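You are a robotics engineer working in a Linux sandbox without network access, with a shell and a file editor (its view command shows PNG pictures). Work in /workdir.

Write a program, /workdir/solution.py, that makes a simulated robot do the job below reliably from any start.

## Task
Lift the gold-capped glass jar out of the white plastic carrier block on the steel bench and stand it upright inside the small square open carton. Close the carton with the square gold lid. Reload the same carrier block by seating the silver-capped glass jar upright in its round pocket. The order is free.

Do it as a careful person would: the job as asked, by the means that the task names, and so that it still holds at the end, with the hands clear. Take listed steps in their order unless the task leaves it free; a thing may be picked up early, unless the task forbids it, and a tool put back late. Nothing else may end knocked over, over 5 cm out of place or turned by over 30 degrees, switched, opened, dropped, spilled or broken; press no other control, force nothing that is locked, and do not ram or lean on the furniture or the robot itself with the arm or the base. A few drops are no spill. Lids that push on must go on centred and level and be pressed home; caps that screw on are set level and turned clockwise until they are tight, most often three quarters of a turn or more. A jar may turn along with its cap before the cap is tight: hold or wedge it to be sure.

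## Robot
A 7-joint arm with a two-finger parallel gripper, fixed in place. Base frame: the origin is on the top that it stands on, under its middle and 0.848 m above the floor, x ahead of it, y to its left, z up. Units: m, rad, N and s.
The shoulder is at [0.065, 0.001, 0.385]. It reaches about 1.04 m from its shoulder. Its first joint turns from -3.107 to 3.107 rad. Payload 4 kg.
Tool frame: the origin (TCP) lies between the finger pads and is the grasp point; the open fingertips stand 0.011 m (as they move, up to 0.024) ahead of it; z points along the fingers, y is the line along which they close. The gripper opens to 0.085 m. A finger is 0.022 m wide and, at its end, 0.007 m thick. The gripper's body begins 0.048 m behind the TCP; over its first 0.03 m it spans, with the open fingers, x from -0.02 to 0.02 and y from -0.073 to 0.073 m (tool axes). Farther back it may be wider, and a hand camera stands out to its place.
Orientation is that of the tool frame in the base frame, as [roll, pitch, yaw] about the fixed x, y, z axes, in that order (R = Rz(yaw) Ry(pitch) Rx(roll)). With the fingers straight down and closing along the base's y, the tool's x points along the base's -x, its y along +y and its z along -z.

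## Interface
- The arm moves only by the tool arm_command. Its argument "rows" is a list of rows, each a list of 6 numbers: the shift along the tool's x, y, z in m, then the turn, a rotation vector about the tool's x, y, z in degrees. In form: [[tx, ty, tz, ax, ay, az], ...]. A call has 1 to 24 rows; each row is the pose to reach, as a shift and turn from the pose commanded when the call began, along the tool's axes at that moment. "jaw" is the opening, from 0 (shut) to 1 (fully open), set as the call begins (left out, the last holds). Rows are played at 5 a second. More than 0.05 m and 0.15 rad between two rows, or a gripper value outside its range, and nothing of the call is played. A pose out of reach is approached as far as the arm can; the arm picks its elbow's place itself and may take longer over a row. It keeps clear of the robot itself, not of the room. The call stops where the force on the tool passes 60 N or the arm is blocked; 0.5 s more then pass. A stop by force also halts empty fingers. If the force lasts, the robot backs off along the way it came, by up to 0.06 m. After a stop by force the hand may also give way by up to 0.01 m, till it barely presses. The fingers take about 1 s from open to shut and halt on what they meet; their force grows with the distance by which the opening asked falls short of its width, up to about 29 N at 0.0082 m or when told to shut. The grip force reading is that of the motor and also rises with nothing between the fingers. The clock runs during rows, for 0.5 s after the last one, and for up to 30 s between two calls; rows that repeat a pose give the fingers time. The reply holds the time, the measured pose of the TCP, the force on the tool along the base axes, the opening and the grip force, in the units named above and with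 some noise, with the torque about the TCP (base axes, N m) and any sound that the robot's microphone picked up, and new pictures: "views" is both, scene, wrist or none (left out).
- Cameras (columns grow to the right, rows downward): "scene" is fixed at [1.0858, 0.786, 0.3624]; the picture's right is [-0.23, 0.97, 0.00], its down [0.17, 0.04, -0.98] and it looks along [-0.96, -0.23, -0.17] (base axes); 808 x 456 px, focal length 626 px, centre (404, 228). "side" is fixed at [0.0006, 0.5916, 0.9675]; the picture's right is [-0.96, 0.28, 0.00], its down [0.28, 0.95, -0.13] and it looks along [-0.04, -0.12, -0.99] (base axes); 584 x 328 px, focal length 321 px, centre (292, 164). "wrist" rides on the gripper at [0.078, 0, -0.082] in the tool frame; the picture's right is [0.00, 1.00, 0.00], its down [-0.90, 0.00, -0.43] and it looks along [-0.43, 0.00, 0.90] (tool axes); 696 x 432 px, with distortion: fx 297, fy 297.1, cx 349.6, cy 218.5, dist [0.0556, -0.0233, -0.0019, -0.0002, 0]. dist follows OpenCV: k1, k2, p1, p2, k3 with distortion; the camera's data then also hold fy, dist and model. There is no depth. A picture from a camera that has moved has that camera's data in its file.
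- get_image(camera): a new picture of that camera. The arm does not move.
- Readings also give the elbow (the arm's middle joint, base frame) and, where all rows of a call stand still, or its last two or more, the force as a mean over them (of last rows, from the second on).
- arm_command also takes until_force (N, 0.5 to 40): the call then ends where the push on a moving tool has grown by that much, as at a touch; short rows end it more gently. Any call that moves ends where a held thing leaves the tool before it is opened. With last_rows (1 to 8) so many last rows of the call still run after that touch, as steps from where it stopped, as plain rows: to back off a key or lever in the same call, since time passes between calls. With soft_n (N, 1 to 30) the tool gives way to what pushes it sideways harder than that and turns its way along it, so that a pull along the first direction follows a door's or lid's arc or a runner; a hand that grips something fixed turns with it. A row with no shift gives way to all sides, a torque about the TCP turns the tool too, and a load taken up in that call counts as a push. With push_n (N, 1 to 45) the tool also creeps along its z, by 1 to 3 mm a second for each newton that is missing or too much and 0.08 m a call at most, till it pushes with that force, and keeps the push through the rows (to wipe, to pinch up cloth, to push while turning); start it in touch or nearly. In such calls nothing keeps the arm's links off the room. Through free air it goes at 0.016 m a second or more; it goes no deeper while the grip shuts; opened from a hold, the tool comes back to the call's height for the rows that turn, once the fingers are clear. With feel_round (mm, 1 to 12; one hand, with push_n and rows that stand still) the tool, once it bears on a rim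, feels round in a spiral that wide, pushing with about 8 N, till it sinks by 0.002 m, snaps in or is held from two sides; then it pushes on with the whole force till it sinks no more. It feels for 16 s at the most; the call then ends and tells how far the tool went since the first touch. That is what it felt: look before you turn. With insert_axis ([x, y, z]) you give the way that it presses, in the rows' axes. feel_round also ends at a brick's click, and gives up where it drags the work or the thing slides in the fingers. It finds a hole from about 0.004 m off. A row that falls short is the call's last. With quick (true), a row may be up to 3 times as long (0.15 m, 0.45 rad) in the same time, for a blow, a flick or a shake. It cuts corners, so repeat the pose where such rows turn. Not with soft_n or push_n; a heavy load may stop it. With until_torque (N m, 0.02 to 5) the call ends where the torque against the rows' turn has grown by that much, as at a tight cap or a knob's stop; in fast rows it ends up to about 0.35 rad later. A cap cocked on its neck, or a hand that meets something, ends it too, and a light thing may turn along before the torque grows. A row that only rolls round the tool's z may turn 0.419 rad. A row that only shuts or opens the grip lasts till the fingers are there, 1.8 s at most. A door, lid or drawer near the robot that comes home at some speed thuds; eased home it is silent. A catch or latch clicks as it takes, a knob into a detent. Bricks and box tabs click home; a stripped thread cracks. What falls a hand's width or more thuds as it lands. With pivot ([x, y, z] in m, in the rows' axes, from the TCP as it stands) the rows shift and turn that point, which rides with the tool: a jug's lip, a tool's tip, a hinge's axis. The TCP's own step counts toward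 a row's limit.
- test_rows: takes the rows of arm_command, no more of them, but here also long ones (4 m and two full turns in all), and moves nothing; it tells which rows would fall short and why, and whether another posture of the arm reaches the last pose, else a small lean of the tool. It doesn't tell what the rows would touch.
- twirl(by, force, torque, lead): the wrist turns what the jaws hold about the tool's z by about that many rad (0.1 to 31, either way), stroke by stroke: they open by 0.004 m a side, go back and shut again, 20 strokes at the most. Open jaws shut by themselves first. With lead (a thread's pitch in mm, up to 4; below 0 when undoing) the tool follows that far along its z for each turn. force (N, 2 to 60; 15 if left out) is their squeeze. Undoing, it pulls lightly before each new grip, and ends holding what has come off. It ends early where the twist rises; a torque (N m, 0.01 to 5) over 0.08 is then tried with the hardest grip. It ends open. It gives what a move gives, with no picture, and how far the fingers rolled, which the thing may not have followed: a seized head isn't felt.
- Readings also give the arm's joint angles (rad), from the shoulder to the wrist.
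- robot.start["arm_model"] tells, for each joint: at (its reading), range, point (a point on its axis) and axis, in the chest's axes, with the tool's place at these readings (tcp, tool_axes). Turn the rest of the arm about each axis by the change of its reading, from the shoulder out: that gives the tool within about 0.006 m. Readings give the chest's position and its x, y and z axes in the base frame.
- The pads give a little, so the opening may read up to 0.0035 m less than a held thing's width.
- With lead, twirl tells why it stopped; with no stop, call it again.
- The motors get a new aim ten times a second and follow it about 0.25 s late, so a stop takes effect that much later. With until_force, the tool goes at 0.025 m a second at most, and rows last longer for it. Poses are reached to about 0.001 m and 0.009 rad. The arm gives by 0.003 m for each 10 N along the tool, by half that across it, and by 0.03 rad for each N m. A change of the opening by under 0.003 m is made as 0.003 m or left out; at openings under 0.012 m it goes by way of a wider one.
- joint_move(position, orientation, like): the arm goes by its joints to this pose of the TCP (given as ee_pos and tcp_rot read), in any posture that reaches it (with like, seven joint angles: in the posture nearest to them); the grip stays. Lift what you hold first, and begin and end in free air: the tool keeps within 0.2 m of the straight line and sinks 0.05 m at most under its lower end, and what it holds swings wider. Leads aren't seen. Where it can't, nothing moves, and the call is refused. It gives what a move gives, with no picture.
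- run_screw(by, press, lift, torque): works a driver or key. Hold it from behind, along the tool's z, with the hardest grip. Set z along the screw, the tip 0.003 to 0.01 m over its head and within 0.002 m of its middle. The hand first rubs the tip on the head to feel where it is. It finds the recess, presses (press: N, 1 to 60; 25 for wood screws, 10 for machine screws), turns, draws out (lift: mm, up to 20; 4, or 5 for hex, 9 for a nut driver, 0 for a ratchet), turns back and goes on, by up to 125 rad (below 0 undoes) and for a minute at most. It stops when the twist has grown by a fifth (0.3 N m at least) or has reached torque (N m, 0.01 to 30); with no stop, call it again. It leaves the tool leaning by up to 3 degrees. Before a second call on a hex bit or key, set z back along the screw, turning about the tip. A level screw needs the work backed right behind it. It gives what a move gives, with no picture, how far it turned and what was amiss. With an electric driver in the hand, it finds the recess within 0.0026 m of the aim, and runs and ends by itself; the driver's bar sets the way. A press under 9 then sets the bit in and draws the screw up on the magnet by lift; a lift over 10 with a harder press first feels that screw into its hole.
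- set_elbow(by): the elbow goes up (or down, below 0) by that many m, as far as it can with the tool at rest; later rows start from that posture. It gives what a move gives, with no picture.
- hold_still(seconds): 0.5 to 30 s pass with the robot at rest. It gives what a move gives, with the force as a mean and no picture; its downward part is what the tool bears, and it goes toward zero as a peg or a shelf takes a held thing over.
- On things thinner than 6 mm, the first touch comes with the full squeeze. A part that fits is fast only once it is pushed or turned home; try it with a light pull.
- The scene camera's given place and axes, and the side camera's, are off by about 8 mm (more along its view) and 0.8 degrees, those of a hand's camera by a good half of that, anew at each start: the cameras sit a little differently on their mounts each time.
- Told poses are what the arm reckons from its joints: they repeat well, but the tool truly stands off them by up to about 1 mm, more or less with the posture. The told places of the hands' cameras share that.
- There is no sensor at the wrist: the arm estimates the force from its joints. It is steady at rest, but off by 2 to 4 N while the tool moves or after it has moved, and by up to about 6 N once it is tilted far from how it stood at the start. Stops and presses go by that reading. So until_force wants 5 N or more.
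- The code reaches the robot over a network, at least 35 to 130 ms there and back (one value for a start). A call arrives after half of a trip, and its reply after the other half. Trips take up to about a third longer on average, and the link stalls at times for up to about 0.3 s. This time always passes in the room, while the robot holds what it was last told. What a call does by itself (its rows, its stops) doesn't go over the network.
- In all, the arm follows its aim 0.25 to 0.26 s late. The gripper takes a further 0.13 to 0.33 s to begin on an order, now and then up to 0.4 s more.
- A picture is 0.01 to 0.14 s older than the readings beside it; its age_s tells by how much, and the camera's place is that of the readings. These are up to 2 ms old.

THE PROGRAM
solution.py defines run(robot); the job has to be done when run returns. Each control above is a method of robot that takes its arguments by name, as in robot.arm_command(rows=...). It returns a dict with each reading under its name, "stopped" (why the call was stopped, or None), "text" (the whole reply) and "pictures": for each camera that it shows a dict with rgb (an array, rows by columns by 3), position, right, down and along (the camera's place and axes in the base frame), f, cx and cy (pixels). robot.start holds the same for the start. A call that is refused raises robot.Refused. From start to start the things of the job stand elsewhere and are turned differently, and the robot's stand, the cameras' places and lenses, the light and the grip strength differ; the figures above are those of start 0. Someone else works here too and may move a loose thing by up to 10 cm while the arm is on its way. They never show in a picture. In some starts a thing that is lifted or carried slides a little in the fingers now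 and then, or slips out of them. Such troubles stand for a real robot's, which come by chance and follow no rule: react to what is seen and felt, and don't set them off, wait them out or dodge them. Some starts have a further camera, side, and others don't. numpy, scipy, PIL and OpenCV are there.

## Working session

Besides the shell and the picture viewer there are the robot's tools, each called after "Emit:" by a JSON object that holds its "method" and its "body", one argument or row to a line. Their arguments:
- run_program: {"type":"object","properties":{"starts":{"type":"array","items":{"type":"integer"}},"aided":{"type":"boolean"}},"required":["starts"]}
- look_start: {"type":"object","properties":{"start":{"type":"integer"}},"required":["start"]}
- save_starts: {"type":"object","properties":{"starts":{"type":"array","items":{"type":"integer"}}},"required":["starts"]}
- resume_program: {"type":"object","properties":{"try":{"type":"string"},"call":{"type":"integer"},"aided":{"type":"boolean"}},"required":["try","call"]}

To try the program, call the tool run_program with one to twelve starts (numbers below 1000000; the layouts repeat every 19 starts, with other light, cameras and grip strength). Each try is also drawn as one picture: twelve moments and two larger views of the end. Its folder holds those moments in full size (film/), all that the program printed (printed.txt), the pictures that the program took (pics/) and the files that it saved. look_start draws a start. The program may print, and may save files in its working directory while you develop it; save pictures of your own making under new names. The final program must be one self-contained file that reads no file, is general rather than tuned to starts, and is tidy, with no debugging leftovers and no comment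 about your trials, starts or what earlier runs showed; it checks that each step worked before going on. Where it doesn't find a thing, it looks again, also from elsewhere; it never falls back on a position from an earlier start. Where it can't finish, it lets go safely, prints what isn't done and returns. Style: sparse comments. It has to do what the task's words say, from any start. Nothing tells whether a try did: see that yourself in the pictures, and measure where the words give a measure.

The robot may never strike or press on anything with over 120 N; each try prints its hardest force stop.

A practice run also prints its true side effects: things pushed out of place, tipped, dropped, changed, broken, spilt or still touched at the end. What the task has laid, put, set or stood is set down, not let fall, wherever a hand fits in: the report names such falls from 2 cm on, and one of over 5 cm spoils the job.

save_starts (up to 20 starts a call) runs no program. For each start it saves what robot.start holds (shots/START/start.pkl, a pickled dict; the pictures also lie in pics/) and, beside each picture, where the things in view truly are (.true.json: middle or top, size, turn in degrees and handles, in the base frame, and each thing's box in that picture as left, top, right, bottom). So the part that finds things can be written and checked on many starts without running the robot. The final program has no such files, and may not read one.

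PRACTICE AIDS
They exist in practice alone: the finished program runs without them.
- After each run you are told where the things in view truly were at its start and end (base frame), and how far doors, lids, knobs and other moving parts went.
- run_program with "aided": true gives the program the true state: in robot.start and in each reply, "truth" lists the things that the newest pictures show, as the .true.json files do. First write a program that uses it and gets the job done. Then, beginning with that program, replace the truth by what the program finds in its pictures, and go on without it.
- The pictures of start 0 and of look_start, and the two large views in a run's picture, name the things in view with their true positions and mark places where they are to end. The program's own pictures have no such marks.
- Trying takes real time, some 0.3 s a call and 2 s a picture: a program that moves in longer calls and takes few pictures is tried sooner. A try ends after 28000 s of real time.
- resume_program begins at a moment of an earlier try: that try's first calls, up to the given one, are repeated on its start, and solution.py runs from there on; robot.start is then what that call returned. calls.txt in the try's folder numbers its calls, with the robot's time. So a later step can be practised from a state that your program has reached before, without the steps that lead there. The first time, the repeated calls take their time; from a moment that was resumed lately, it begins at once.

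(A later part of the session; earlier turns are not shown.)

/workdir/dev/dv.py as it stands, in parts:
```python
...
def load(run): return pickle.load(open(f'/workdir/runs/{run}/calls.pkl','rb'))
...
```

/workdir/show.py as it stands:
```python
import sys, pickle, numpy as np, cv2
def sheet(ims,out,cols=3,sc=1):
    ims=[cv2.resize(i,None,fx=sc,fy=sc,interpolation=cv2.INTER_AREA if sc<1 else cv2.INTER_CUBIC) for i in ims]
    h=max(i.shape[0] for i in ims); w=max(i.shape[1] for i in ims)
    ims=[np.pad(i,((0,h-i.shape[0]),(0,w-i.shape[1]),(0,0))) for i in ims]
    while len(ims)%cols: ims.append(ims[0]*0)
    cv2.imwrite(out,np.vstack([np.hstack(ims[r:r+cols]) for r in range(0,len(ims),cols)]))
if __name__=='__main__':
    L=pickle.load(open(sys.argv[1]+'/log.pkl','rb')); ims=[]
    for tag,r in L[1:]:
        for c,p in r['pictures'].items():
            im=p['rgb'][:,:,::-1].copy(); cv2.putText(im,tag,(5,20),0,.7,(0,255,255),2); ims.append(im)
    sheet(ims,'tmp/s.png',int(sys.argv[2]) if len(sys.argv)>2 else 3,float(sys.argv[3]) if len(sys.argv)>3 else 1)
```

```bash
cd /workdir; cat src/e_job.py
```

```text
from d_bench import *  # build: drop

# ---------------------------------------------------------------- the job


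class Grip:
    """A hold on a thing: the hand's pose in the thing's frame, and the thing's width between the pads."""

    def __init__(self, thing, pose, width):
        self.thing, self.pose, self.width = thing, pose, width

    def hands(self, pose):
        """The poses of the hand for the thing in that pose, whichever way round it is taken."""
        return pose @ self.thing.turns @ self.pose

    def nearest(self, pose, hand):
        hands = self.hands(pose)
        return hands[np.sum(hands.axes * hand.axes, (1, 2)).argmax()]

    def load(self, hand):
        return hand @ self.pose.inverse()

    def spheres(self):
        corners = self.pose.inverse().points(self.thing.solid.hull)
        return np.c_[corners, np.zeros(len(corners))]

    def check(self, view):
        """Follows the thing if it has slid or turned in the fingers."""
        shape, load, across = self.thing.shape, self.load(view.hand), view.hand.axes[:, 1]

        def place(v):
            return Pose(load.p + v[0] * view.hand.ahead + v[1] * across + v[2] * UP, turn(v[3] * across) @ load.axes)

        spread = [0.003, 0.001, 0.003, 0.05]
        best = view.settle(shape, place, [np.zeros(4)], spread)
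        score = view.match(shape, place(best))[0]
        if score < 0.8 or np.linalg.norm(best[:3]) > 0.001:
            starts = [(x, 0, z, a) for x in np.arange(-4, 5) * 0.002 for z in np.arange(-7, 4) * 0.002
                      for a in rad(np.arange(-24, 25, 8))]
            other = view.settle(shape, place, starts, spread)
            if view.match(shape, place(other))[0] > score + 0.03:
                best, score = other, view.match(shape, place(other))[0]
        note('held', self.thing.name, round(score, 2), best[:3] * 1e3, np.degrees(best[3]).round(1))  # dev
        if score < 0.55:
            raise Setback(f'the {self.thing.name} no longer sits right in the fingers')
        if np.linalg.norm(best[:3]) > 0.001 or abs(best[3]) > rad(3):
            self.pose = place(best).inverse() @ view.hand
        view.hide(self.load(view.hand).points(self.thing.solid.hull), 5)


def grasp(top, az, tilt, width, depth):
    """The pose at which the pads' lowest corners reach that deep down an upright thing's sides."""
    axes = frame(az, tilt)
    behind = 0.011 * np.cos(2 * tilt) * (1 - 0.5 * np.sin(2 * tilt))
    return Pose(top - behind * unit(az) - depth * UP - fingertip(width) * axes[:, 2] + 0.011 * axes[:, 0], axes)


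def body_grips(thing):
    """Grips from all sides with their costs: deep or shallow across the thing, and on a jar also by its ends."""
    width, height = thing.solid.width, thing.solid.height
    kinds = [(0, width, height / 2, 0.012, 0), (0.5, width, min(height / 2, CAP_H / 2), 0.003, 0)]
    if thing.shape is CAP:
        kinds.append((1, height, height / 2, 0.012, np.pi / 2))
    for cost, across, depth, beyond, roll in kinds:
        for tilt in rad(np.arange(-180, 180, 15)):
            anchor = Pose(-depth * UP, turn([roll, 0, 0]) @ frame(0, tilt))
            yield cost, Grip(thing, anchor @ Pose((beyond - fingertip(across)) * UP), across)


def cheapest(cost, poses):
    index = np.unravel_index(np.argmin(cost), cost.shape)
    return cost[index], poses[index]


class Job(Bench):
    def __init__(self, robot):
        super().__init__(robot)
        self.steps = ((self.gold, self.carton), (self.silver, self.carrier), (self.lid, self.carton))
        self.misses, self.turned, self.trouble = [], 0.0, None

    def taking(self, grip):
        """Cost and pose for that grip on the thing where it is; places where the fingers were stopped cost more."""
        hands = grip.hands(grip.thing.pose)
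        cost = self.effort(hands, JAW, grip.thing)
        cost[clearance(hands, hand_spheres(grip.width), self.blocks(grip.thing)) < 0] = np.inf
        for miss in self.misses:
            cost += 4 * (apart(hands.p, miss.p) < 0.03) * (np.abs(hands.axes[..., 1] @ miss.axes[:, 1]) > 0.9)
        return cheapest(cost, hands)

    def giving(self, grip, target):
        hands = grip.hands(self.seated(grip.thing, target))
        inside = [t for t in self.things if t.seat is target]
        return cheapest(self.effort(hands, JAW, grip.thing, target, *inside), hands)

    def top_grips(self, thing):
        # The gold jar is held high, since the fingers do not fit into the carton.
        width, depth = thing.solid.width, {self.gold: 0.012, self.lid: 0.013, self.silver: 0.016}[thing]
        return [Grip(thing, grasp(0 * UP, 0, tilt, width, depth), width) for tilt in rad(np.arange(0, 61, 5))]

    def stands(self, thing):
        self.look()
        return self.spot(thing, share=0.3) < 0.004

    def close(self, grip):
        """Shuts the fingers; the card lid bears only a light squeeze."""
        arm = self.arm
        if grip.thing is not self.lid:
            arm.jaw(grip.width - 0.006)
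            return arm.width > grip.width - 0.0045
        for short in (0.0009, 0.001, 0.0012):
            arm.jaw(grip.width + 0.0035)
            arm.jaw(grip.width - short)
            if arm.squeeze() > 0.7:
                return True
        return False

    def let_go(self):
        self.held = None
        self.arm.jaw(self.arm.width + 0.012)
        self.arm.move(self.arm.pose.raised(0.03), 0.012)
        self.arm.jaw(JAW)

    def pick(self, grip, hand):
        """Lifts an upright thing; false if it has moved meanwhile or the fingers did not get round it."""
        arm, thing = self.arm, grip.thing
        if self.observe(thing, hand, 0.06) > 0.01:
            return False
        self.travel(grip.nearest(thing.pose, hand).raised(0.027))
        if not self.stands(thing):
            return False
        hand = grip.nearest(thing.pose, hand)
        arm.move(hand.raised(0.019))
        if arm.feel(hand, 8) > 0.003:
            self.misses.append(hand)
        elif self.stands(thing) and self.close(grip) and self.stands(thing):
            grip.pose = thing.pose.inverse() @ arm.hand
            self.held, deep = grip, thing.seat is self.carrier
            self.put(thing, thing.pose)
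            grip.check(self.view)
            arm.move(arm.pose.raised(0.04 if deep else 0.02), 0.01)
            return True
        self.let_go()
        return False

    def has_left(self, target):
        """Whether a new look, past the held thing, shows that the target has been moved."""
        score, share = self.look().match(target.shape, target.pose)
        note('above', round(score, 2), round(share, 2))  # dev
        if share > 0.3:
            return score < 0.4
        seen = self.sighting(target, 0.13, 0.45)
        return bool(seen) and apart(seen.top, target.top) > 0.02

    def place(self, target):
        """Lowers the held thing into its seat, and lets go once it is home."""
        arm, grip = self.arm, self.held
        thing = grip.thing
        depth = target.z + thing.solid.height - self.seated(thing, target).p[2]
        for _ in range(4):
            cost, hand = self.giving(grip, target)
            if np.isinf(cost):
                raise Setback(f'the {target.name} is out of reach')
            if self.observe(target, hand.raised(depth), 0.014) > 0.01:
                continue
            seat = self.seated(thing, target)
            self.travel(grip.nearest(seat, hand).raised(depth + 0.012))
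            if self.has_left(target):
                continue
            goal = grip.nearest(seat, hand)
            short = excess(BOX_H + 0.0015, lowest(goal, hand_spheres(arm.width))) if thing is self.gold else -0.001
            arm.move(goal.raised(depth + 0.004), 0.01, rest=1)
            left = arm.feel(goal.raised(short), 9)
            if target is self.carrier and 0.004 < left < depth - 0.005:
                arm.wiggle()
            gone = self.has_left(target)
            load = grip.load(arm.hand)
            note('in', round(left, 4), load.p - seat.p, np.degrees(load.lean).round(1))  # dev
            if not gone and load.p[2] < seat.p[2] + short + 0.005 and load.lean < rad(7):
                self.put(thing, seat, target)
                target.sightings = []
                return self.let_go()
            arm.move(arm.pose.raised(goal.p[2] + depth + 0.014 - arm.pose.p[2]), 0.01)
        raise Setback(f'the {thing.name} did not go home')

    def rests(self, thing):
        """Poses, with their costs, in which the thing can be set down on the bare bench: upright or on its side."""
        line = np.arange(-0.3, 0.3, 0.03)
        spots = at(np.mean(self.homes(), 0), 0) + np.array([(x, y, 0) for x in line for y in line])
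        spots = spots[outside(spots, self.homes()) < 0.03]
        cost = (10 * np.median([v.busy(spots[:, None] + ring(0.01, 0.07)) for v in self.wide], 0)
                + 60 * excess(0.085, distance(spots, self.blocks(thing))) + 2 * apart(spots, thing.top))
        sides = [turn([0, a, 0]) for a in rad([0, 90, -90])]
        options = [(cost[k] + 3 * (side[2, 2] < 0.5),
                    standing(spots[k], yaw) @ Pose(-(thing.solid.hull @ side[2]).min() * UP, side))
                   for k in np.argsort(cost)[:12] for side in sides for yaw in rad(np.arange(0, 360, 15))]
        return np.array([o[0] for o in options]), stack([o[1] for o in options])

    def resting(self, grip, rests):
        cost, poses = rests
        return cheapest(cost + self.effort(poses @ grip.pose, JAW, grip.thing), poses)

    def set_down(self):
        """Sets the held thing down on a free spot, upright if the hand can turn that far."""
        grip = self.held
        cost, rest = self.resting(grip, self.rests(grip.thing))
        note('rest', round(cost, 2), rest.p, np.degrees(rest.lean).round())  # dev
        if np.isinf(cost):
            return self.lower()
        self.travel((rest @ grip.pose).raised(0.025))
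        self.arm.feel((rest @ grip.pose).raised(-0.002), 8)
        self.put(grip.thing, rest, found=False)
        self.let_go()

    def lower(self):
        """Lowers the held thing right where it is until something bears it, and lets go."""
        arm, grip = self.arm, self.held
        arm.feel(arm.pose.raised(-lowest(arm.pose, self.spheres())), 8)
        self.put(grip.thing, grip.load(arm.hand), found=False)
        self.let_go()

    def right(self, thing):
        """Takes a thing that lies, leans or stands badly, and sets it down better."""
        arm, rests, options = self.arm, self.rests(thing), []
        for extra, grip in body_grips(thing):
            cost, hand = self.taking(grip)
            cost += extra + 0.5 * self.effort(hand @ Pose(-0.065 * UP), JAW, thing)
            if np.isfinite(cost):
                options.append((cost + self.resting(grip, rests)[0], grip, hand))
        cost, grip, hand = min(options, key=lambda o: o[0], default=(np.inf, None, None))
        if np.isinf(cost):
            return self.drag(thing)
        note('right', thing.name, round(cost, 2), hand.p, hand.axes[:, 2], hand.axes[:, 1], grip.pose.p, grip.width)  # dev
        self.misses.append(hand)
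        self.travel(hand @ Pose(-0.065 * UP))
        score = thing.solid.match([self.look()], thing.pose[None], 1.5)[0]
        note('  there', round(score, 2))  # dev
        if score < 0.2:
            raise self.lose(thing, 'is not where it was')
        if arm.feel(hand, 8) < 0.005 and self.close(grip):
            self.held = grip
            self.misses.pop()
            self.put(thing, thing.pose)
            arm.move(arm.pose.raised(0.03), 0.01)
            return self.set_down()
        arm.jaw(JAW)
        arm.move(hand @ Pose(-0.065 * UP), 0.012)
        raise self.lose(thing, 'could not be gripped')

    def press(self, spots, force, *things):
        """Sets the shut fingertips down on the handiest of these spots on the things; gives the height of the touch."""
        hands = stack([grasp(spot, radial(spot) + swing, tilt, 0, 0) for spot in spots
                       for swing in rad(np.arange(-60, 61, 15)) for tilt in rad(np.arange(0, 61, 5))])
        cost, hand = cheapest(self.effort(hands, 0, *things), hands)
        if np.isinf(cost):
            raise Setback(f'the {things[0].name} is out of reach')
        self.arm.jaw(0)
        self.travel(hand.raised(0.015))
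        self.arm.feel(hand.raised(-0.006), force)
        note('pressed', lowest(self.arm.hand, hand_spheres(0)).round(4), self.arm.reply['force'])  # dev
        return lowest(self.arm.hand, hand_spheres(0))

    def drag(self, thing):
        """Slides a thing that the fingers cannot get round towards free bench nearer to the robot."""
        middle = thing.pose.points(thing.solid.middle[None])[0]
        ways = circle(0.06, 0, 24)[0]
        paths = at(middle, 0) + np.multiply.outer([0.3, 0.6, 1], ways)
        cost = (excess(0.11, distance(paths, self.blocks(thing))).sum(0) + excess(outside(paths[-1], self.homes()), 0)
                + 2 * excess(apart(paths[-1], SHOULDER), 0.75))
        way = ways[cost.argmin()]
        note('drag', way)  # dev
        top = at(middle, middle[2] + thing.solid.height / 2)
        self.press([top - back * unit(radial(top)) for back in (0, 0.02)], 6, thing)
        self.arm.move(self.arm.pose.shifted(way), 0.006)
        self.put(thing, thing.pose.shifted(way), found=False)
        self.arm.move(self.arm.pose.raised(0.04))

    def turn_carton(self):
        """Turns the carton a little between the open fingers, so that the lid can be brought square to it."""
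        arm, carton = self.arm, self.carton
        if self.observe(carton, self.overhead(carton.top, 0.2, 0)) > 0.01:
            return
        before = carton.yaw
        askew = wrap(before - radial(carton.top), np.pi / 2)
        sense, by = -np.sign(askew), min(abs(askew), rad(20) - self.turned)
        # The open fingers pass the carton 15 degrees off square, and touch it at 24.
        headings = radial(carton.top) + askew + sense * np.array([rad(15), rad(24) + by, rad(12) + by])
        ways = [stack([grasp(carton.top, az, tilt, JAW, 0.014) for az in headings]) for tilt in rad(np.arange(0, 61, 5))]
        cost, hands = cheapest(self.effort(stack(ways), JAW, carton, self.gold).max(1), stack(ways))
        if np.isinf(cost) or by < rad(4):
            raise Setback('the carton is out of reach')
        self.travel(hands[0].raised(0.03))
        if self.stands(carton) and arm.feel(hands[0], 8) < 0.004:
            arm.move(hands[1], 0.008, rest=1)
            arm.move(hands[2], 0.008)
        arm.move(arm.pose.raised(0.04), 0.012)
        self.observe(carton, arm.pose)
        self.turned += abs(wrap(carton.yaw - before, np.pi / 2))
        note('turned', np.degrees([askew, self.turned]).round(), carton.top)  # dev

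    def confirm(self, thing, target):
        """Makes sure that the thing is home, and presses the lid down."""
        view = self.overhead(thing.top, 0.2, rad(15) * (thing.tries % 3 - 1))
        self.observe(thing, view)
        if thing is self.lid:
            touch = self.press([thing.top], 10, thing, target, self.gold)
            self.arm.move(self.arm.pose.raised(0.04))
            self.arm.jaw(JAW)
            self.observe(thing, self.arm.pose, 0.03)
            home = abs(touch - thing.z + 0.002) < 0.006
        else:
            if np.isinf(self.spot(target, share=0.5)):
                self.observe(target, view)
            home = apart(thing.top, target.top) < 0.008
        note('confirm', thing.name, home, round(thing.sightings[-1].height - thing.z, 4))  # dev
        if not home or abs(thing.sightings[-1].height - thing.z) > 0.005:
            raise self.lose(thing, 'is not home')
        thing.checked = True

    def advance(self, thing, target):
        """Does the next thing that brings this step on."""
        self.arm.jaw(JAW)
        if thing.seat is target:
            return self.confirm(thing, target)
        if not thing.upright:
            return self.right(thing)
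        options = [(self.giving(grip, target)[0], *self.taking(grip), grip) for grip in self.top_grips(thing)]
        if np.isinf(min(o[0] for o in options)):
            if thing is not self.lid:
                raise Setback(f'the {target.name} is out of reach')
            return self.turn_carton()
        give, take, hand, grip = min(options, key=lambda o: o[0] + o[1])
        note('plan', thing.name, round(take, 2), round(give, 2), hand.axes[:, 2])  # dev
        if give + take > min(o[0] for o in options) + 5:
            return self.drag(thing) if thing is self.lid else self.right(thing)
        if self.pick(grip, hand):
            self.place(target)

    def undone(self):
        return [(thing, target) for thing, target in self.steps if not (thing.seat is target and thing.checked)]

    def next_step(self):
        gold_in = self.steps[0] not in self.undone()
        pocket_free = not self.gold.found or apart(self.gold.top, self.carrier.top) > 0.05
        for thing, target in self.undone():
            ready = {self.gold: True, self.silver: pocket_free, self.lid: gold_in}[thing]
            if ready and thing.found and target.found and thing.tries < 16:
                thing.tries += 1
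                return thing, target
        return None

    def work(self):
        while True:
            if self.held:
                self.set_down()
            self.find_all()
            step = self.next_step()
            if step:
                self.advance(*step)
            elif all(t.found or t.searches >= 2 for t in self.things):
                return

    def recover(self):
        trouble, self.trouble = self.trouble, None
        if self.held and isinstance(trouble, Slipped):
            self.put(self.held.thing, self.held.load(self.arm.hand), found=False)
            self.held = None
            self.arm.jaw(JAW)
        for thing in self.things:
            thing.found = thing.found and thing.upright
        self.arm.rise(self.arm.pose.p[2] + 0.03)

    def finish(self):
        if self.held:
            self.lower()
        self.arm.rise(0.25)

    def persist(self, action, attempts):
        for _ in range(attempts):
            try:
                if self.trouble:
                    self.recover()
                return action()
            except Setback as setback:
                note('SETBACK', setback)  # dev
                self.trouble = setback


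def run(robot):
    job = Job(robot)
    job.persist(job.work, 14)
    job.persist(job.finish, 3)
    for thing, target in job.undone():
        print(f'Not done: the {thing.name} is not confirmed in its place at the {target.name}.')
```

```bash
cd /workdir; cat src/b_see.py
```

```text
from a_base import *  # build: drop

# ---------------------------------------------------------------- edge models

GREY, YELLOW = 0, 1
ALWAYS, FACING, AVERTED, INSIDE, BESIDE = range(5)
CREASE, CONTOUR, PLAIN = range(3)


class Shape:
    """Level outlines below the middle of a thing's top. Each has a channel, a sign
    (1: inner side brighter, -1: darker, 0: either) and a rule for when it shows.
    band holds points that are all lit alike."""

    def __init__(self, period, opening, *outlines, band=None):
        self.period, self.opening, self.band = period, opening, band
        self.points = np.vstack([o[0][0] for o in outlines])
        self.normals = np.vstack([o[0][1] for o in outlines])
        self.channel, self.sign, self.rule = (
            np.concatenate([np.full(len(o[0][0]), o[k]) for o in outlines]) for k in (1, 2, 3))
        self.size = np.hypot(*self.points[:, :2].T).max()

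    def shown(self, eye):
        ray = eye - self.points
        facing = np.sum(ray * self.normals, 1) > 0
        rim = self.points[:, :2] - ray[:, :2] * (self.points[:, 2] / ray[:, 2])[:, None]
        reach = np.abs(rim).max(1) if self.period == np.pi / 2 else np.hypot(*rim.T)
        middle = np.hypot(*((rim + self.points[:, :2]) / 2).T)
        beside = np.minimum(reach, middle) > COLLAR_R + 0.004
        return np.choose(self.rule, [True, facing, ~facing, reach < self.opening, beside])


CAP = Shape(0, 0,
            (circle(0.0276, 0, 48), GREY, 0, ALWAYS),
            (circle(0.0245, 0, 48), GREY, 0, ALWAYS),
            band=np.vstack([circle(r, 0, 48)[0] for r in (0.0254, 0.0267)]))
LID = Shape(np.pi / 2, 0,
            (rectangle(LID_W, LID_W, 0, 56), YELLOW, 1, AVERTED),
            (rectangle(LID_W, LID_W, 0, 56), GREY, 1, FACING),
            (rectangle(LID_W, LID_W, -LID_H, 56), YELLOW, 1, FACING))
RIM = ((rectangle(BOX_W, BOX_W, 0, 56), GREY, 0, ALWAYS),
       (rectangle(0.062, 0.062, 0, 56), GREY, -1, ALWAYS))
EMPTY_BOX = Shape(np.pi / 2, 0.030, *RIM,
                  (rectangle(0.062, 0.062, BOX_FLOOR - BOX_H, 32), GREY, -1, INSIDE))
BOX = Shape(np.pi / 2, 0, *RIM)
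BLOCK = ((rectangle(BASE_L - 0.0015, BASE_W - 0.0015, BASE_H - COLLAR_H, 80, 0.75), GREY, 0, BESIDE),)
LOADED_CARRIER = Shape(np.pi, 0, *BLOCK,
                       (circle(COLLAR_R, 0, 24, rad(100)), GREY, 1, FACING),
                       (circle(0.0276, JAR_SEATED - COLLAR_H, 24), GREY, 0, ALWAYS),
                       (circle(0.0245, JAR_SEATED - COLLAR_H, 24), GREY, 0, ALWAYS))
EMPTY_CARRIER = Shape(np.pi, 0.028, *BLOCK,
                      (circle(COLLAR_R, 0, 40, rad(100)), GREY, 1, ALWAYS),
                      (circle(0.0297, 0, 32, rad(100)), GREY, -1, ALWAYS),
                      (circle(0.0286, POCKET_FLOOR - COLLAR_H, 48), GREY, -1, INSIDE))


# ---------------------------------------------------------------- pictures

def sample(image, uv):
    uv = np.asarray(uv, np.float32)
    flat = uv.reshape(len(uv), -1, 2)
    out = cv2.remap(image, flat[..., 0], flat[..., 1], cv2.INTER_LINEAR)
    return out.reshape(uv.shape[:-1] + image.shape[2:])


class View:
    """A picture with its camera. mount is the hand camera's error: a turn and a shift in its own axes."""

    def __init__(self, picture, mount=None):
        self.picture = picture
        self.mount = np.zeros(6) if mount is None else mount
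        u, _, vt = np.linalg.svd(np.array([picture['right'], picture['down'], picture['along']]).T)
        self.told_axes, self.told_eye = u @ vt, np.array(picture['position'])
        self.rgb = np.asarray(picture['rgb'], np.float32)
        r, g, b = np.moveaxis(cv2.GaussianBlur(self.rgb, (0, 0), 0.7) + 12, 2, 0)
        self.grey = 120 * np.log((r + g + b) / 3 + 30)
        self.yellow = cv2.GaussianBlur(100 * np.log((r + g) / (2 * b)), (0, 0), 0.7)
        self.slopes = np.dstack([cv2.Sobel(c, cv2.CV_32F, dx, 1 - dx, scale=0.125)
                                 for c in (self.grey, self.yellow) for dx in (1, 0)])
        self.hand = None
        self.free = np.zeros(self.grey.shape, np.float32)
        self.free[3:-3, 3:-3] = 1

    @property
    def eye(self):
        return self.told_eye + self.told_axes @ self.mount[3:]

    @property
    def axes(self):
        return self.told_axes @ turn(self.mount[:3])

    def project(self, points):
        p = self.picture
        c = (points - self.eye) @ self.axes
        depth = np.maximum(c[..., 2], 1e-3)
        x, y = np.clip(c[..., 0] / depth, -1.6, 1.6), np.clip(c[..., 1] / depth, -1.2, 1.2)
        k1, k2, p1, p2, k3 = p.get('dist', np.zeros(5))
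        r2 = x * x + y * y
        gain = 1 + r2 * (k1 + r2 * (k2 + r2 * k3))
        u = p['f'] * (x * gain + 2 * p1 * x * y + p2 * (r2 + 2 * x * x)) + p['cx']
        v = p.get('fy', p['f']) * (y * gain + p1 * (r2 + 2 * y * y) + 2 * p2 * x * y) + p['cy']
        return np.where(c[..., 2:] > 0.01, np.stack([u, v], -1), -99)

    def cast(self, uv, z):
        """Where a pixel's ray meets the level z."""
        p = self.picture
        lens = np.array([[p['f'], 0, p['cx']], [0, p.get('fy', p['f']), p['cy']], [0, 0, 1]])
        x, y = cv2.undistortPoints(np.float64(uv).reshape(1, 1, 2), lens, p.get('dist', np.zeros(5)))[0, 0]
        ray = self.axes @ [x, y, 1]
        return self.eye + ray * (z - self.eye[2]) / min(ray[2], -0.02)

    def hide(self, points, margin):
        hull = cv2.convexHull(np.round(self.project(points)).astype(np.int32))
        cv2.fillConvexPoly(self.free, hull, 0)
        cv2.polylines(self.free, [hull], True, 0, 2 * margin)

    def hide_fingers(self, hand, width):
        self.hand = hand
        tip, y = fingertip(width), width / 2
        pad = [(0.011, y, tip), (0.011, y + 0.008, tip), (0.011, y, tip - 0.04), (0.012, y + 0.02, tip - 0.04)]
        link = [(0.018, y + 0.004, tip - 0.04), (0.018, y + 0.028, tip - 0.045), (0.02, 0.012, -0.075),
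                (0.02, 0.07, -0.065)]
        for part in (pad, link):
            for side in (-1, 1):
                corners = np.array([(s * x, side * y, z) for x, y, z in part for s in (-1, 1)])
                self.hide(hand.points(corners), 6 if self.mount.any() else 22)
        self.free[-14:] = 0

    def busy(self, points):
        """The share of the points that lie on edges; near 0 on the bare bench."""
        uv = self.project(points)
        free = sample(self.free, uv) > 0.99
        return np.sum(free & (np.linalg.norm(sample(self.slopes, uv)[..., :2], axis=-1) > 3), -1) / (free.sum(-1) + 1)

    def grain(self, channel, blur):
        """The direction of the edges around each pixel, as a doubled angle's cosine and sine."""
        g = self.slopes[..., 2 * channel:2 * channel + 2] @ [1, 1j]
        field = g * g / (np.abs(g) ** 2 + 2)
        return cv2.GaussianBlur(np.float32(np.dstack([field.real, field.imag])), (0, 0), blur)

    def outline(self, shape, pose):
        """The shape's points in the picture, their outward normals there, and which of them show."""
        points = pose.points(shape.points)
        uv = self.project(points)
        along = self.project(points + 1e-4 * np.cross(UP, shape.normals) @ pose.axes.T) - uv
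        normal = along[:, ::-1] * [-1, 1] / (np.linalg.norm(along, axis=1)[:, None] + 1e-9)
        shown = shape.shown((self.eye - pose.p) @ pose.axes)
        return uv, normal, shown, shown & (sample(self.free, uv) > 0.99)

    def edges(self, shape, uv, normal, offsets):
        """Edge strength and edge likeness (-1 to 1) at offsets along the normals."""
        slopes = sample(self.slopes, uv[:, None] + offsets[:, None] * normal[:, None])
        g = np.where(shape.channel[:, None, None] == GREY, slopes[..., :2], slopes[..., 2:])
        across = -np.sum(g * normal[:, None], 2)
        power = np.sum(g * g, 2)
        across = np.where(shape.sign[:, None] == 0, np.abs(across), np.maximum(across * shape.sign[:, None], 0))
        return across, np.maximum(2 * across ** 2 - power, -0.3 * power) / (power + 1.5)

    def match(self, shape, pose):
        """How well the shape fits there (up to 1), and the share of it that is in sight."""
        uv, normal, shown, seen = self.outline(shape, pose)
        if seen.sum() < 8:
            return 0.0, 0.0
        likeness = self.edges(shape, uv, normal, np.array([-0.6, 0, 0.6]))[1].max(1)
        score = float(likeness[seen].mean())
        if shape.band is not None:
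            uv = self.project(pose.points(shape.band))
            grey = sample(self.grey, uv)[sample(self.free, uv) > 0.99]
            score -= 0.02 * np.abs(grey - np.median(grey)).mean() - 0.08 if len(grey) else 0
        return score, seen.sum() / shown.sum()

    def fit(self, shape, place, start, spread, spans):
        """Moves the numbers that place() turns into a pose until the shape lies on the picture's edges."""
        x, spread = np.array(start, float), np.array(spread, float)
        for span in spans:
            uv, normal, _, seen = self.outline(shape, place(x))
            offsets = np.arange(-span, span + 0.1, 0.25)
            strength, likeness = self.edges(shape, uv, normal, offsets)
            peak = (strength >= np.roll(strength, 1, 1)) & (strength > np.roll(strength, -1, 1))
            peak[:, [0, -1]] = False
            merit = peak * np.maximum(likeness, 0) * strength ** 0.3 * np.exp(-(offsets / span) ** 2)
            best = merit.argmax(1)
            rows = np.arange(len(uv))
            weight = seen * peak[rows, best] * np.maximum(likeness[rows, best], 0)
            slope = np.array([np.sum((self.outline(shape, place(x + 0.01 * step))[0] - uv) * normal, 1) * 100
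                              for step in np.diag(spread)]).T
            move = np.zeros(len(x))
            for _ in range(4):
                w = weight / (1 + ((offsets[best] - slope @ move) / (0.3 * span)) ** 2)
                move = np.linalg.solve(slope.T * w @ slope + np.eye(len(x)),
                                       slope.T * w @ offsets[best] - (x - start) / spread)
            x += move * spread
        return x

    def settle(self, shape, place, starts, spread):
        """The best fit that can be reached from any of the starts."""
        def merit(x):
            return self.match(shape, place(x))[0]

        starts = sorted(starts, key=merit, reverse=True)[:3]
        spans = (4, 3, 2, 2) if shape.band is None else (2, 2, 1.5)
        return max((self.fit(shape, place, x, spread, spans) for x in starts), key=merit)

    def search(self, shape, z, around, radius, count):
        """The best fitting places (x, y, yaw) of an upright shape with its top at z."""
        cell = np.clip(np.linalg.norm(self.eye - at(around, z)) / 380, 0.0006, 0.002)
        n = fft.next_fast_len(int(2 * (radius + shape.size) / cell) + 4)
        line = (np.arange(n) - n // 2) * cell
        xs, ys = np.meshgrid(around[0] + line, around[1] + line, indexing='ij')
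        used = np.isin(shape.rule, (ALWAYS, AVERTED, BESIDE))
        layers = []
        for level in np.unique(shape.points[used, 2]):
            pick = used & (shape.points[:, 2] == level)
            uv = self.project(np.dstack([xs, ys, np.full_like(xs, z + level)]))
            plane = sample((self.grey, self.yellow)[shape.channel[pick][0]], uv)
            g = cv2.Sobel(plane, cv2.CV_32F, 0, 1, scale=0.125) + 1j * cv2.Sobel(plane, cv2.CV_32F, 1, 0, scale=0.125)
            field = ndimage.gaussian_filter(g * g / (np.abs(g) ** 2 + 2) * (sample(self.free, uv) > 0.99), 0.7)
            layers.append((pick, fft.fft2(field.astype(np.complex64))))
        best, yaws = np.full((n, n), -1.0), np.zeros((n, n))
        for yaw in np.arange(0, shape.period + 1e-6, 0.003 / shape.size):
            total = 0
            for pick, spectrum in layers:
                i, j = np.round(shape.points[pick] @ turn(yaw * UP).T / cell).astype(int)[:, :2].T
                normal = shape.normals[pick] @ turn(yaw * UP).T
                kernel = np.zeros((n, n), np.complex64)
                np.add.at(kernel, (i, j), (normal[:, 0] + 1j * normal[:, 1]) ** 2)
                total = total + spectrum * np.conj(fft.fft2(kernel))
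            score = fft.ifft2(total).real / used.sum()
            yaws[score > best] = yaw
            best = np.maximum(best, score)
        peaks = (best == ndimage.maximum_filter(best, int(0.008 / cell))) & (best > 0.1)
        peaks &= np.hypot(xs - around[0], ys - around[1]) < radius
        order = np.argsort(-best[peaks])[:count]
        return np.c_[xs[peaks], ys[peaks], yaws[peaks]][order]

    def find(self, shape, z, around, radius, count=6):
        """Sightings of an upright shape, the best first."""
        found = []
        for x, y, yaw in self.search(shape, z, around, radius, count):
            top = np.array([x, y, z])
            ray = top - self.eye
            basis = np.c_[np.eye(3)[:, :2], ray]

            def place(v):
                return standing(top + basis @ v[:3], v[3])

            steps = np.arange(-2, 3) * 0.0018 if shape.band is None else np.arange(-4, 5) * 0.0012
            starts = [(dx, dy, 0, yaw) for dx in steps for dy in steps]
            v = self.settle(shape, place, starts, [0.005, 0.005, 0.002 / np.linalg.norm(ray), 0.1])
            found.append(Sighting(self, shape, z, place(v)))
        return sorted(found, key=lambda s: -s.score * min(1, s.share / 0.8))


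class Sighting:
    """An upright shape as one view shows it; it follows later corrections of the camera's mount."""

    def __init__(self, view, shape, z, pose):
        self.view, self.shape, self.z = view, shape, z
        self.score, self.share = view.match(shape, pose)
        self.local = (pose.p - view.eye) @ view.axes
        self.heading = pose.axes[:, 0] @ view.axes

    @property
    def top(self):
        ray = self.view.axes @ self.local
        return self.view.eye + ray * (self.z - self.view.eye[2]) / ray[2]

    @property
    def height(self):
        """The top's height as told by its size in the picture."""
        return (self.view.eye + self.view.axes @ self.local)[2]

    @property
    def yaw(self):
        x, y, _ = self.view.axes @ self.heading
        return np.arctan2(y, x)

    def tint(self, inner, outer):
        """Median yellowness of a ring around the top's middle."""
        points = np.vstack([circle(r, 0, 24)[0] for r in np.linspace(inner, outer, 4)])
        uv = self.view.project(self.top + points)
        values = sample(self.view.yellow, uv)[sample(self.view.free, uv) > 0.99]
        return float(np.median(values)) if len(values) else 0.0


def calibrate(mount, groups):
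    """Sets the mount so that the sightings within each group, of one thing at one place, agree."""
    groups = [g for g in groups if g]

    def errors(x):
        axes, out = turn(x[:3]), [x[:3] / 0.008, x[3:6] / 0.004]
        for k, group in enumerate(groups):
            for s in group:
                local = ((at(x[6 + 2 * k:], s.z) - s.view.told_eye) @ s.view.told_axes - x[3:6]) @ axes
                reach = np.linalg.norm(s.local)
                ray = s.local / reach
                out.append(np.cross(local, ray) / (0.0005 + 0.0015 * reach))
                out.append([(local @ ray - reach) / (0.0007 + 0.06 * reach ** 2)])
        return np.concatenate(out)

    start = np.concatenate([mount] + [g[-1].top[:2] for g in groups])
    mount[:] = least_squares(errors, start, loss='soft_l1', f_scale=1.5, x_scale=0.001).x[:6]


# ---------------------------------------------------------------- things in any pose

class Solid:
    """Short lines on a convex body, in groups of (points, directions, one face, other face, kind).
    A crease shows with either face, a contour with just one; plain lines run over even parts of the top."""

    def __init__(self, channel, hull, core, *groups):
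        self.channel, self.hull, self.core = channel, hull, np.array([core])
        *parts, kind = map(np.vstack, zip(*[np.broadcast_arrays(*g[:4], [g[4]]) for g in groups]))
        self.parts, self.kind = np.float32(parts), kind[:, 0]
        self.middle = (parts[0].max(0) + parts[0].min(0)) / 2
        self.width, self.height = np.ptp(hull, axis=0)[1:]

    def lines(self, view, poses, plain):
        """Where the lines lie in the picture, their directions there, and their lengths if they face the camera."""
        pick = (self.kind == PLAIN) == plain
        points, directions, one, other = self.parts[:, pick]
        ray = np.float32((view.eye - poses.p)[:, None] @ poses.axes) - points
        one, other = np.sum(ray * one, 2) > 0, np.sum(ray * other, 2) > 0
        uv = view.project(poses.points(points))
        along = (view.project(poses.points(points + 0.001 * directions)) - uv) @ [1, 1j] + 1e-9
        shown = (one ^ other) | (one & (self.kind[pick] != CONTOUR))
        return uv, along / np.abs(along), shown * np.abs(along)

    def match(self, views, poses, blur=0.7):
        """How well each of the poses fits the views, up to 1."""
        total, weight = np.zeros(len(poses.p)), np.full(len(poses.p), 5.0)
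        for view in views:
            grain = view.grain(self.channel, blur)
            for part in (slice(k, k + 500) for k in range(0, len(total), 500)):
                uv, along, shown = self.lines(view, poses[part], False)
                free = sample(view.free, uv)
                total[part] -= np.sum(shown * free * np.real(sample(grain, uv) @ [1, -1j] * along ** 2), 1)
                weight[part] += np.sum(shown * (0.5 + 0.5 * free), 1)
        return total / weight

    def roughness(self, views, pose):
        total = weight = 2.0
        for view in views:
            uv, along, shown = self.lines(view, pose[None], True)
            shown *= sample(view.free, uv)
            slope = np.abs(np.real(sample(view.slopes, uv)[..., :2] @ [1, -1j] * along))
            total, weight = total + np.sum(shown * np.minimum(slope, 6)), weight + shown.sum()
        return total / weight

    def bottom(self, poses):
        return poses.p[:, 2] + (poses.axes[:, 2] @ self.hull.T).min(1)

    def sunk(self, poses, blocks):
        return excess(-self.bottom(poses), 0.002) + excess(-clearance(poses, self.core, blocks), 0.003)

    def scatter(self, spot, blocks, n=60000):
        """Poses near the spot in which it may rest: flat or on its side on the bench, or any way against a block."""
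        rng = np.random.default_rng(0)
        free = np.arange(n) % 3 > 0
        lean = np.where(free, np.arccos(rng.uniform(-1, 1, n)), rng.choice([0, 0.5, 0.5, 0.5, 1], n) * np.pi)
        angles = np.c_[rng.uniform(0, 6.3, n), lean, free * rng.uniform(0, 6.3, n)]
        poses = Pose(at(spot, 0) + rng.uniform(-0.06, 0.06, (n, 3)) * [1, 1, 0],
                     Rotation.from_euler('ZYZ', angles).as_matrix()) @ Pose(-self.middle)
        poses = poses.raised(free * rng.uniform(0, 0.1, n) - self.bottom(poses))
        touching = clearance(poses, np.c_[self.hull, np.zeros(len(self.hull))], blocks) < 0.012
        return poses[(self.sunk(poses, blocks) < 0.003) & (touching | ~free)]

    def anneal(self, views, poses, steps, blocks):
        """Shakes the best poses by ever smaller steps; none may sink into the bench or the blocks."""
        rng = np.random.default_rng(0)
        for step in steps:
            merit = self.match(views, poses, 0.5 + 500 * step) - 40 * self.sunk(poses, blocks)
            best = np.argsort(-merit)[:int(4 + 1.2e7 * step ** 2)]
            shake = step * rng.normal(size=(1200, 6)) * (np.arange(1200) >= len(best))[:, None]
            nudge = Pose(self.middle + 0.5 * shake[:, :3], Rotation.from_rotvec(30 * shake[:, 3:]).as_matrix())
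            poses = poses[np.resize(best, 1200)] @ nudge @ Pose(-self.middle)
        return merit[best[0]], poses[0]

    def locate(self, views, spot, blocks):
        """Score and pose of the best fit near the spot, with the plainer end as its top."""
        steps = 0.004 * 0.75 ** np.arange(10)
        fits = [self.anneal(views, self.scatter(spot, blocks), steps, blocks)]
        for spread, first in ((0.02, 2), (0.001, 6)):
            flips = Pose(2 * self.middle + np.outer(np.linspace(-spread, spread, 200), UP), np.diag([1, -1, -1]))
            fits.append(self.anneal(views, (max(fits, key=lambda fit: fit[0])[1] @ flips)[:], steps[first:], blocks))
        note('  locate', [(round(s, 2), round(self.roughness(views, q), 1), q.p.round(3).tolist(), round(np.degrees(q.lean))) for s, q in fits])  # dev
        return max(fits, key=lambda fit: fit[0] - 0.1 * self.roughness(views, fit[1]))


def jar_solid(n=24):
    """The glass hardly shows, so the lines are those of the cap."""
    rim, out = circle(JAR_R, 0, n)
    along = np.cross(UP, out)
    half, edge = np.tan(np.pi / n) * along, JAR_R * unit(np.arange(16) * np.pi / 8)
    return Solid(GREY, np.vstack([edge, edge - JAR_H * UP]), (0, 0, -JAR_H / 2, JAR_H / 2),
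                 (0.0276 * out, along, out, UP, CREASE), (0.0245 * out, along, UP, UP, CREASE),
                 (rim - 0.004 * UP, along, out, out, CREASE),
                 (rim - CAP_H * UP, along, out, -UP, CREASE), (0.025 * out - CAP_H * UP, along, -UP, -UP, CREASE),
                 *[(rim - z * UP, UP, out + half, out - half, CONTOUR) for z in (0.004, 0.0105, 0.017)],
                 (0.0276 * out - 0.002 * UP, along, out, out, PLAIN), (0.018 * out, along, UP, UP, PLAIN))


def lid_solid():
    rim, out = rectangle(LID_W, LID_W, 0, 28)
    along = np.cross(UP, out)
    corners, edge = (out + along)[::7] * LID_W / 2, rectangle(LID_W, LID_W, 0, 20, 1)[0]
    return Solid(YELLOW, np.vstack([edge, edge - LID_H * UP]), (0, 0, 0, 0),
                 (rim, along, out, UP, CONTOUR), (rim - LID_H * UP, along, out, -UP, CONTOUR),
                 *[(corners - z * UP, UP, out[::7], along[::7], CONTOUR) for z in (0.005, 0.011)],
                 *[(rim * k, out, UP, UP, PLAIN) for k in (0.84, 0.92)])
```

```bash
cd /workdir; cat dev/dv.py; cat dev/t7.py | head -40; python3 - <<'E'
import pickle,numpy as np
np.set_printoptions(precision=3,suppress=True)
for k in range(19):
    s=pickle.load(open(f'shots/{k}/start.pkl','rb'))
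    print(k,np.array(s['ee_pos']),np.array(s['joint angles']),s['elbow'])
c=pickle.load(open('runs/032_start215/calls.pkl','rb'))
print(type(c),len(c))
E
```

```text
import sys,pickle,time; sys.path[:0]=['/workdir/src','/workdir']
import builtins; builtins.note=lambda *a:None
from e_job import *
from show import sheet
np.set_printoptions(precision=4,suppress=True,linewidth=200)
def hand_of(r): return Pose(r['ee_pos'],Rotation.from_euler('xyz',r['tcp_rot']).as_matrix())
def load(run): return pickle.load(open(f'/workdir/runs/{run}/calls.pkl','rb'))
def mount_of(run):
    import re
    l=[x for x in open(f'/workdir/runs/{run}/log.txt') if ' mount ' in x]
    return np.array(re.search(r'mount \[([^\]]*)\]',l[0]).group(1).split(),float)/1e3 if l else np.zeros(6)
def mkview(r,mount=None):
    v=View(r['pictures']['wrist'],mount); v.hide_fingers(hand_of(r),r['width']); return v
def draw(im,v,shape,pose,col=(0,0,255),k=1):
    uv,n,sh,seen=v.outline(shape,pose)
    for p in uv[seen]: cv2.circle(im,tuple(np.round((p+.5)*k-.5).astype(int)),0 if k==1 else 1,col,-1)
def base(v,k=1):
    im=v.picture['rgb'][:,:,::-1].copy(); im[v.free<.5]=im[v.free<.5]*.6+[60,0,60]
    return cv2.resize(im,None,fx=k,fy=k,interpolation=cv2.INTER_CUBIC)
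def tr(r,name):
    for t in r.get('truth',[]):
        if t['name']==name: return np.array(t.get('centre',t.get('top'))),rad(t.get('yaw',0))
import sys,pickle,time; sys.path[:0]=['/workdir/src','/workdir']
import builtins; builtins.note=lambda *a:None
from e_job import *
np.set_printoptions(precision=3,suppress=True,linewidth=200)
L=pickle.load(open('/workdir/tmp/lay.pkl','rb'))
ST=pickle.load(open('/workdir/runs/026_start1/calls.pkl','rb'))[0]
class R: start=dict(ST,pictures={})
def mk(l):
    j=Job(R())
    j.put(j.lid,standing(at(l[0],LID_H),rad(l[1]))); j.put(j.carton,standing(at(l[2],BOX_H),rad(l[3]))); j.put(j.carrier,standing(at(l[4],COLLAR_H),rad(l[6])+np.pi/2))
    j.put(j.gold,j.seated(j.gold,j.carrier),j.carrier); j.put(j.silver,standing(at(l[5],JAR_H)))
    for t in j.things: t.home=t.top
    return j
def desc(j,p,*w):
    q=j.arm.posture(p)
    return 't%2d sw%4d d%.3f g%2d'%(180-np.degrees(p.lean),np.degrees(wrap(np.arctan2(*p.ahead[1::-1])-radial(p.p),2*np.pi)),np.linalg.norm(wrist(p)-SHOULDER),min(99,1e3*clearance(p,hand_spheres(JAW),j.blocks(*w))))
if __name__=='__main__':
  for k,l in L.items():
    j=mk(l); out=[]; t0=time.time()
    for thing,target in j.steps:
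        options = [(j.giving(grip, target)[0], *j.taking(grip), grip) for grip in j.top_grips(thing)]
        give, take, hand, grip = min(options, key=lambda o: o[0] + o[1])
        if np.isinf(give+take): out.append('NONE %s'%min(o[0] for o in options))
        else: out.append('%.1f+%.1f(%.1f) '%(take,give,min(o[0] for o in options))+desc(j,hand,thing)+' >'+desc(j,j.giving(grip,target)[1],thing,target,j.gold)[3:])
        j.put(thing,j.seated(thing,target),target)
    print('%2s'%k,' | '.join(out),round(time.time()-t0,1))
0 [-0.221  0.403  0.36 ] [ 1.67   0.63  -0.911  1.372  0.494  1.375  0.562] [0.044, 0.243, 0.728]
1 [-0.062  0.455  0.369] [ 1.7    0.429 -0.201  1.44   0.087  1.283  1.236] [0.043, 0.1731, 0.7682]
2 [0.269 0.335 0.332] [ 0.941  0.284 -0.089  1.775  0.028  1.084  2.101] [0.134, 0.092, 0.7891]
3 [0.046 0.431 0.286] [ 1.524  0.419 -0.106  1.74   0.054  0.984  1.491] [0.0731, 0.1699, 0.7687]
4 [ 0.41  -0.237  0.301] [-0.309  0.387  0.396  1.758 -0.169  1.03  -2.377] [0.2119, -0.055, 0.773]
5 [-0.126  0.443  0.325] [ 1.688  0.515 -0.44   1.497  0.23   1.178  0.981] [0.0419, 0.204, 0.7531]
6 [0.369 0.262 0.293] [ 0.532  0.365 -0.222  1.808  0.094  0.979  2.346] [0.1911, 0.0709, 0.7779]
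7 [-0.096  0.45   0.38 ] [ 1.623  0.461 -0.443  1.393  0.197  1.33   1.068] [0.056, 0.1849, 0.763]
8 [0.069 0.418 0.337] [ 1.471  0.332 -0.101  1.691  0.037  1.121  1.559] [0.079, 0.1349, 0.7829]
9 [-0.199  0.387  0.344] [ 1.632  0.569 -0.864  1.501  0.442  1.276  0.597] [0.0539, 0.2231, 0.742]
10 [0.238 0.394 0.331] [ 1.051  0.368 -0.129  1.658  0.052  1.119  1.948] [0.1401, 0.128, 0.778]
11 [0.305 0.429 0.325] [ 0.979  0.51  -0.112  1.452  0.059  1.182  2.042] [0.1789, 0.1661, 0.753]
12 [0.085 0.439 0.369] [ 1.449  0.349 -0.086  1.555  0.031  1.239  1.602] [0.0829, 0.141, 0.7812]
13 [0.135 0.44  0.38 ] [ 1.344  0.354 -0.077  1.508  0.026  1.279  1.717] [0.0979, 0.1411, 0.7798]
14 [-0.171  0.426  0.283] [ 1.723  0.597 -0.552  1.545  0.339  1.096  0.789] [0.031, 0.2319, 0.7348]
15 [-0.23   0.298  0.379] [ 2.3    0.284 -0.052  1.611  0.016  1.244  0.787] [-0.0152, 0.0921, 0.789]
16 [0.245 0.485 0.311] [ 1.26   0.571  0.093  1.386 -0.054  1.187  1.979] [0.1351, 0.215, 0.7392]
17 [-0.045  0.447  0.366] [ 1.709  0.396 -0.131  1.496  0.054  1.253  1.293] [0.0429, 0.1611, 0.7731]
18 [ 0.363 -0.212  0.319] [-0.253  0.251  0.447  1.892 -0.126  1.025 -2.391] [0.1621, -0.033, 0.7918]
<class 'tuple'> 2
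```

```bash
cd /workdir; cat dev/rec.py dev/x_drop.py; ls runs | tr '\n' ' '
```

```text
import pickle as _pk, traceback as _tb
np.set_printoptions(precision=4, suppress=True, linewidth=250, legacy='1.25')
_LOG = open('log.txt', 'w'); _CALLS = []


def note(*x):
    _LOG.write('%3d ' % len(_CALLS) + ' '.join(map(str, x)) + '\n'); _LOG.flush()


class _Rec:
    def __init__(s, r): s.r, s.start, s.Refused = r, r.start, r.Refused
    def __getattr__(s, n):
        def f(**k):
            out = getattr(s.r, n)(**k); _CALLS.append((n, k, out)); return out
        return f


_run = run


def run(robot):
    try: _run(_Rec(robot))
    except Exception: note(_tb.format_exc()); print(_tb.format_exc()[-300:])
    finally: _pk.dump((robot.start, _CALLS), open('calls.pkl', 'wb'))


_place, _dropped = Job.place, set()


def _drop(self, target):
    grip, arm = self.held, self.arm
    thing = grip.thing
    if thing.name in _dropped:
        return _place(self, target)
    _dropped.add(thing.name)
    rng = np.random.default_rng(int(np.abs(arm.hand.p).sum() * 1e5) + len(_dropped)); U = rng.uniform
    kind = rng.choice(3, p=[.15, .6, .25]) if thing is self.gold else rng.choice(3, p=[0, .6, .4])
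    if kind == 0: over, z, lean = thing.home + U(.003, .02) * unit(U(0, 7)), U(.095, .11), U(0, 20)
    elif kind == 1:
        f = U(.35, .65); over, z, lean = f * thing.home + (1 - f) * target.top + [.03, 0, 0], U(.06, .1), U(40, 95)
    else: over, z, lean = target.top + U(.005, .03) * unit(U(0, 7)), target.z + U(.008, .025), U(0, 20)
    for lean in np.arange(lean, -5, -5):
        loads = stack([standing(at(over, 0), a) @ Pose(0 * UP, turn([0, s * rad(lean), 0])) @ Pose(-thing.solid.middle)
                       for a in rad(np.arange(0, 360, 10)) for s in (-1, 1)])
        if thing is self.lid or True:
            own = Pose(0 * UP, turn(-np.arctan2(-grip.pose.axes[0, 1], grip.pose.axes[1, 1]) * UP))
            loads = loads @ own
        loads = loads.raised(z - thing.solid.bottom(loads))
        cost, hand = cheapest(self.effort(loads @ grip.pose, JAW, thing), loads @ grip.pose)
        if cost < 3: break
    note('DROP', thing.name, kind, over, round(z, 3), round(lean))
    self.travel(hand)
    arm.jaw(JAW); arm.stay(6)
    raise Slipped('own drop')


Job.place = _drop
002_start0 003_start0 004_start0 005_start1 006_start1 007_start1 007_start7 008_start10 008_start11 008_start13 008_start29 008_start30 008_start32 008_start48 008_start51 008_start67 009_start1 010_start1 011_start0 011_start2 011_start4 011_start6 011_start7 011_start8 012_start1 013_start1 013_start3 013_start5 014_start5 015_start100 015_start101 015_start102 015_start103 015_start104 015_start105 015_start106 015_start107 015_start108 015_start109 015_start110 015_start111 016_start107 017_start103 018_start104 019_start110 020_start110 021_start110 022_start110 023_start114 023_start116 023_start117 023_start118 023_start119 023_start121 023_start123 023_start124 023_start125 023_start129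 024_start1 024_start15 024_start4 024_start6 025_start1 026_start1 027_start1 027_start18 028_start1 028_start18 029_start190 029_start192 029_start193 029_start194 029_start196 029_start198 029_start205 029_start207 030_start196 031_start102 031_start105 031_start196 032_start209 032_start211 032_start215 032_start220 
```

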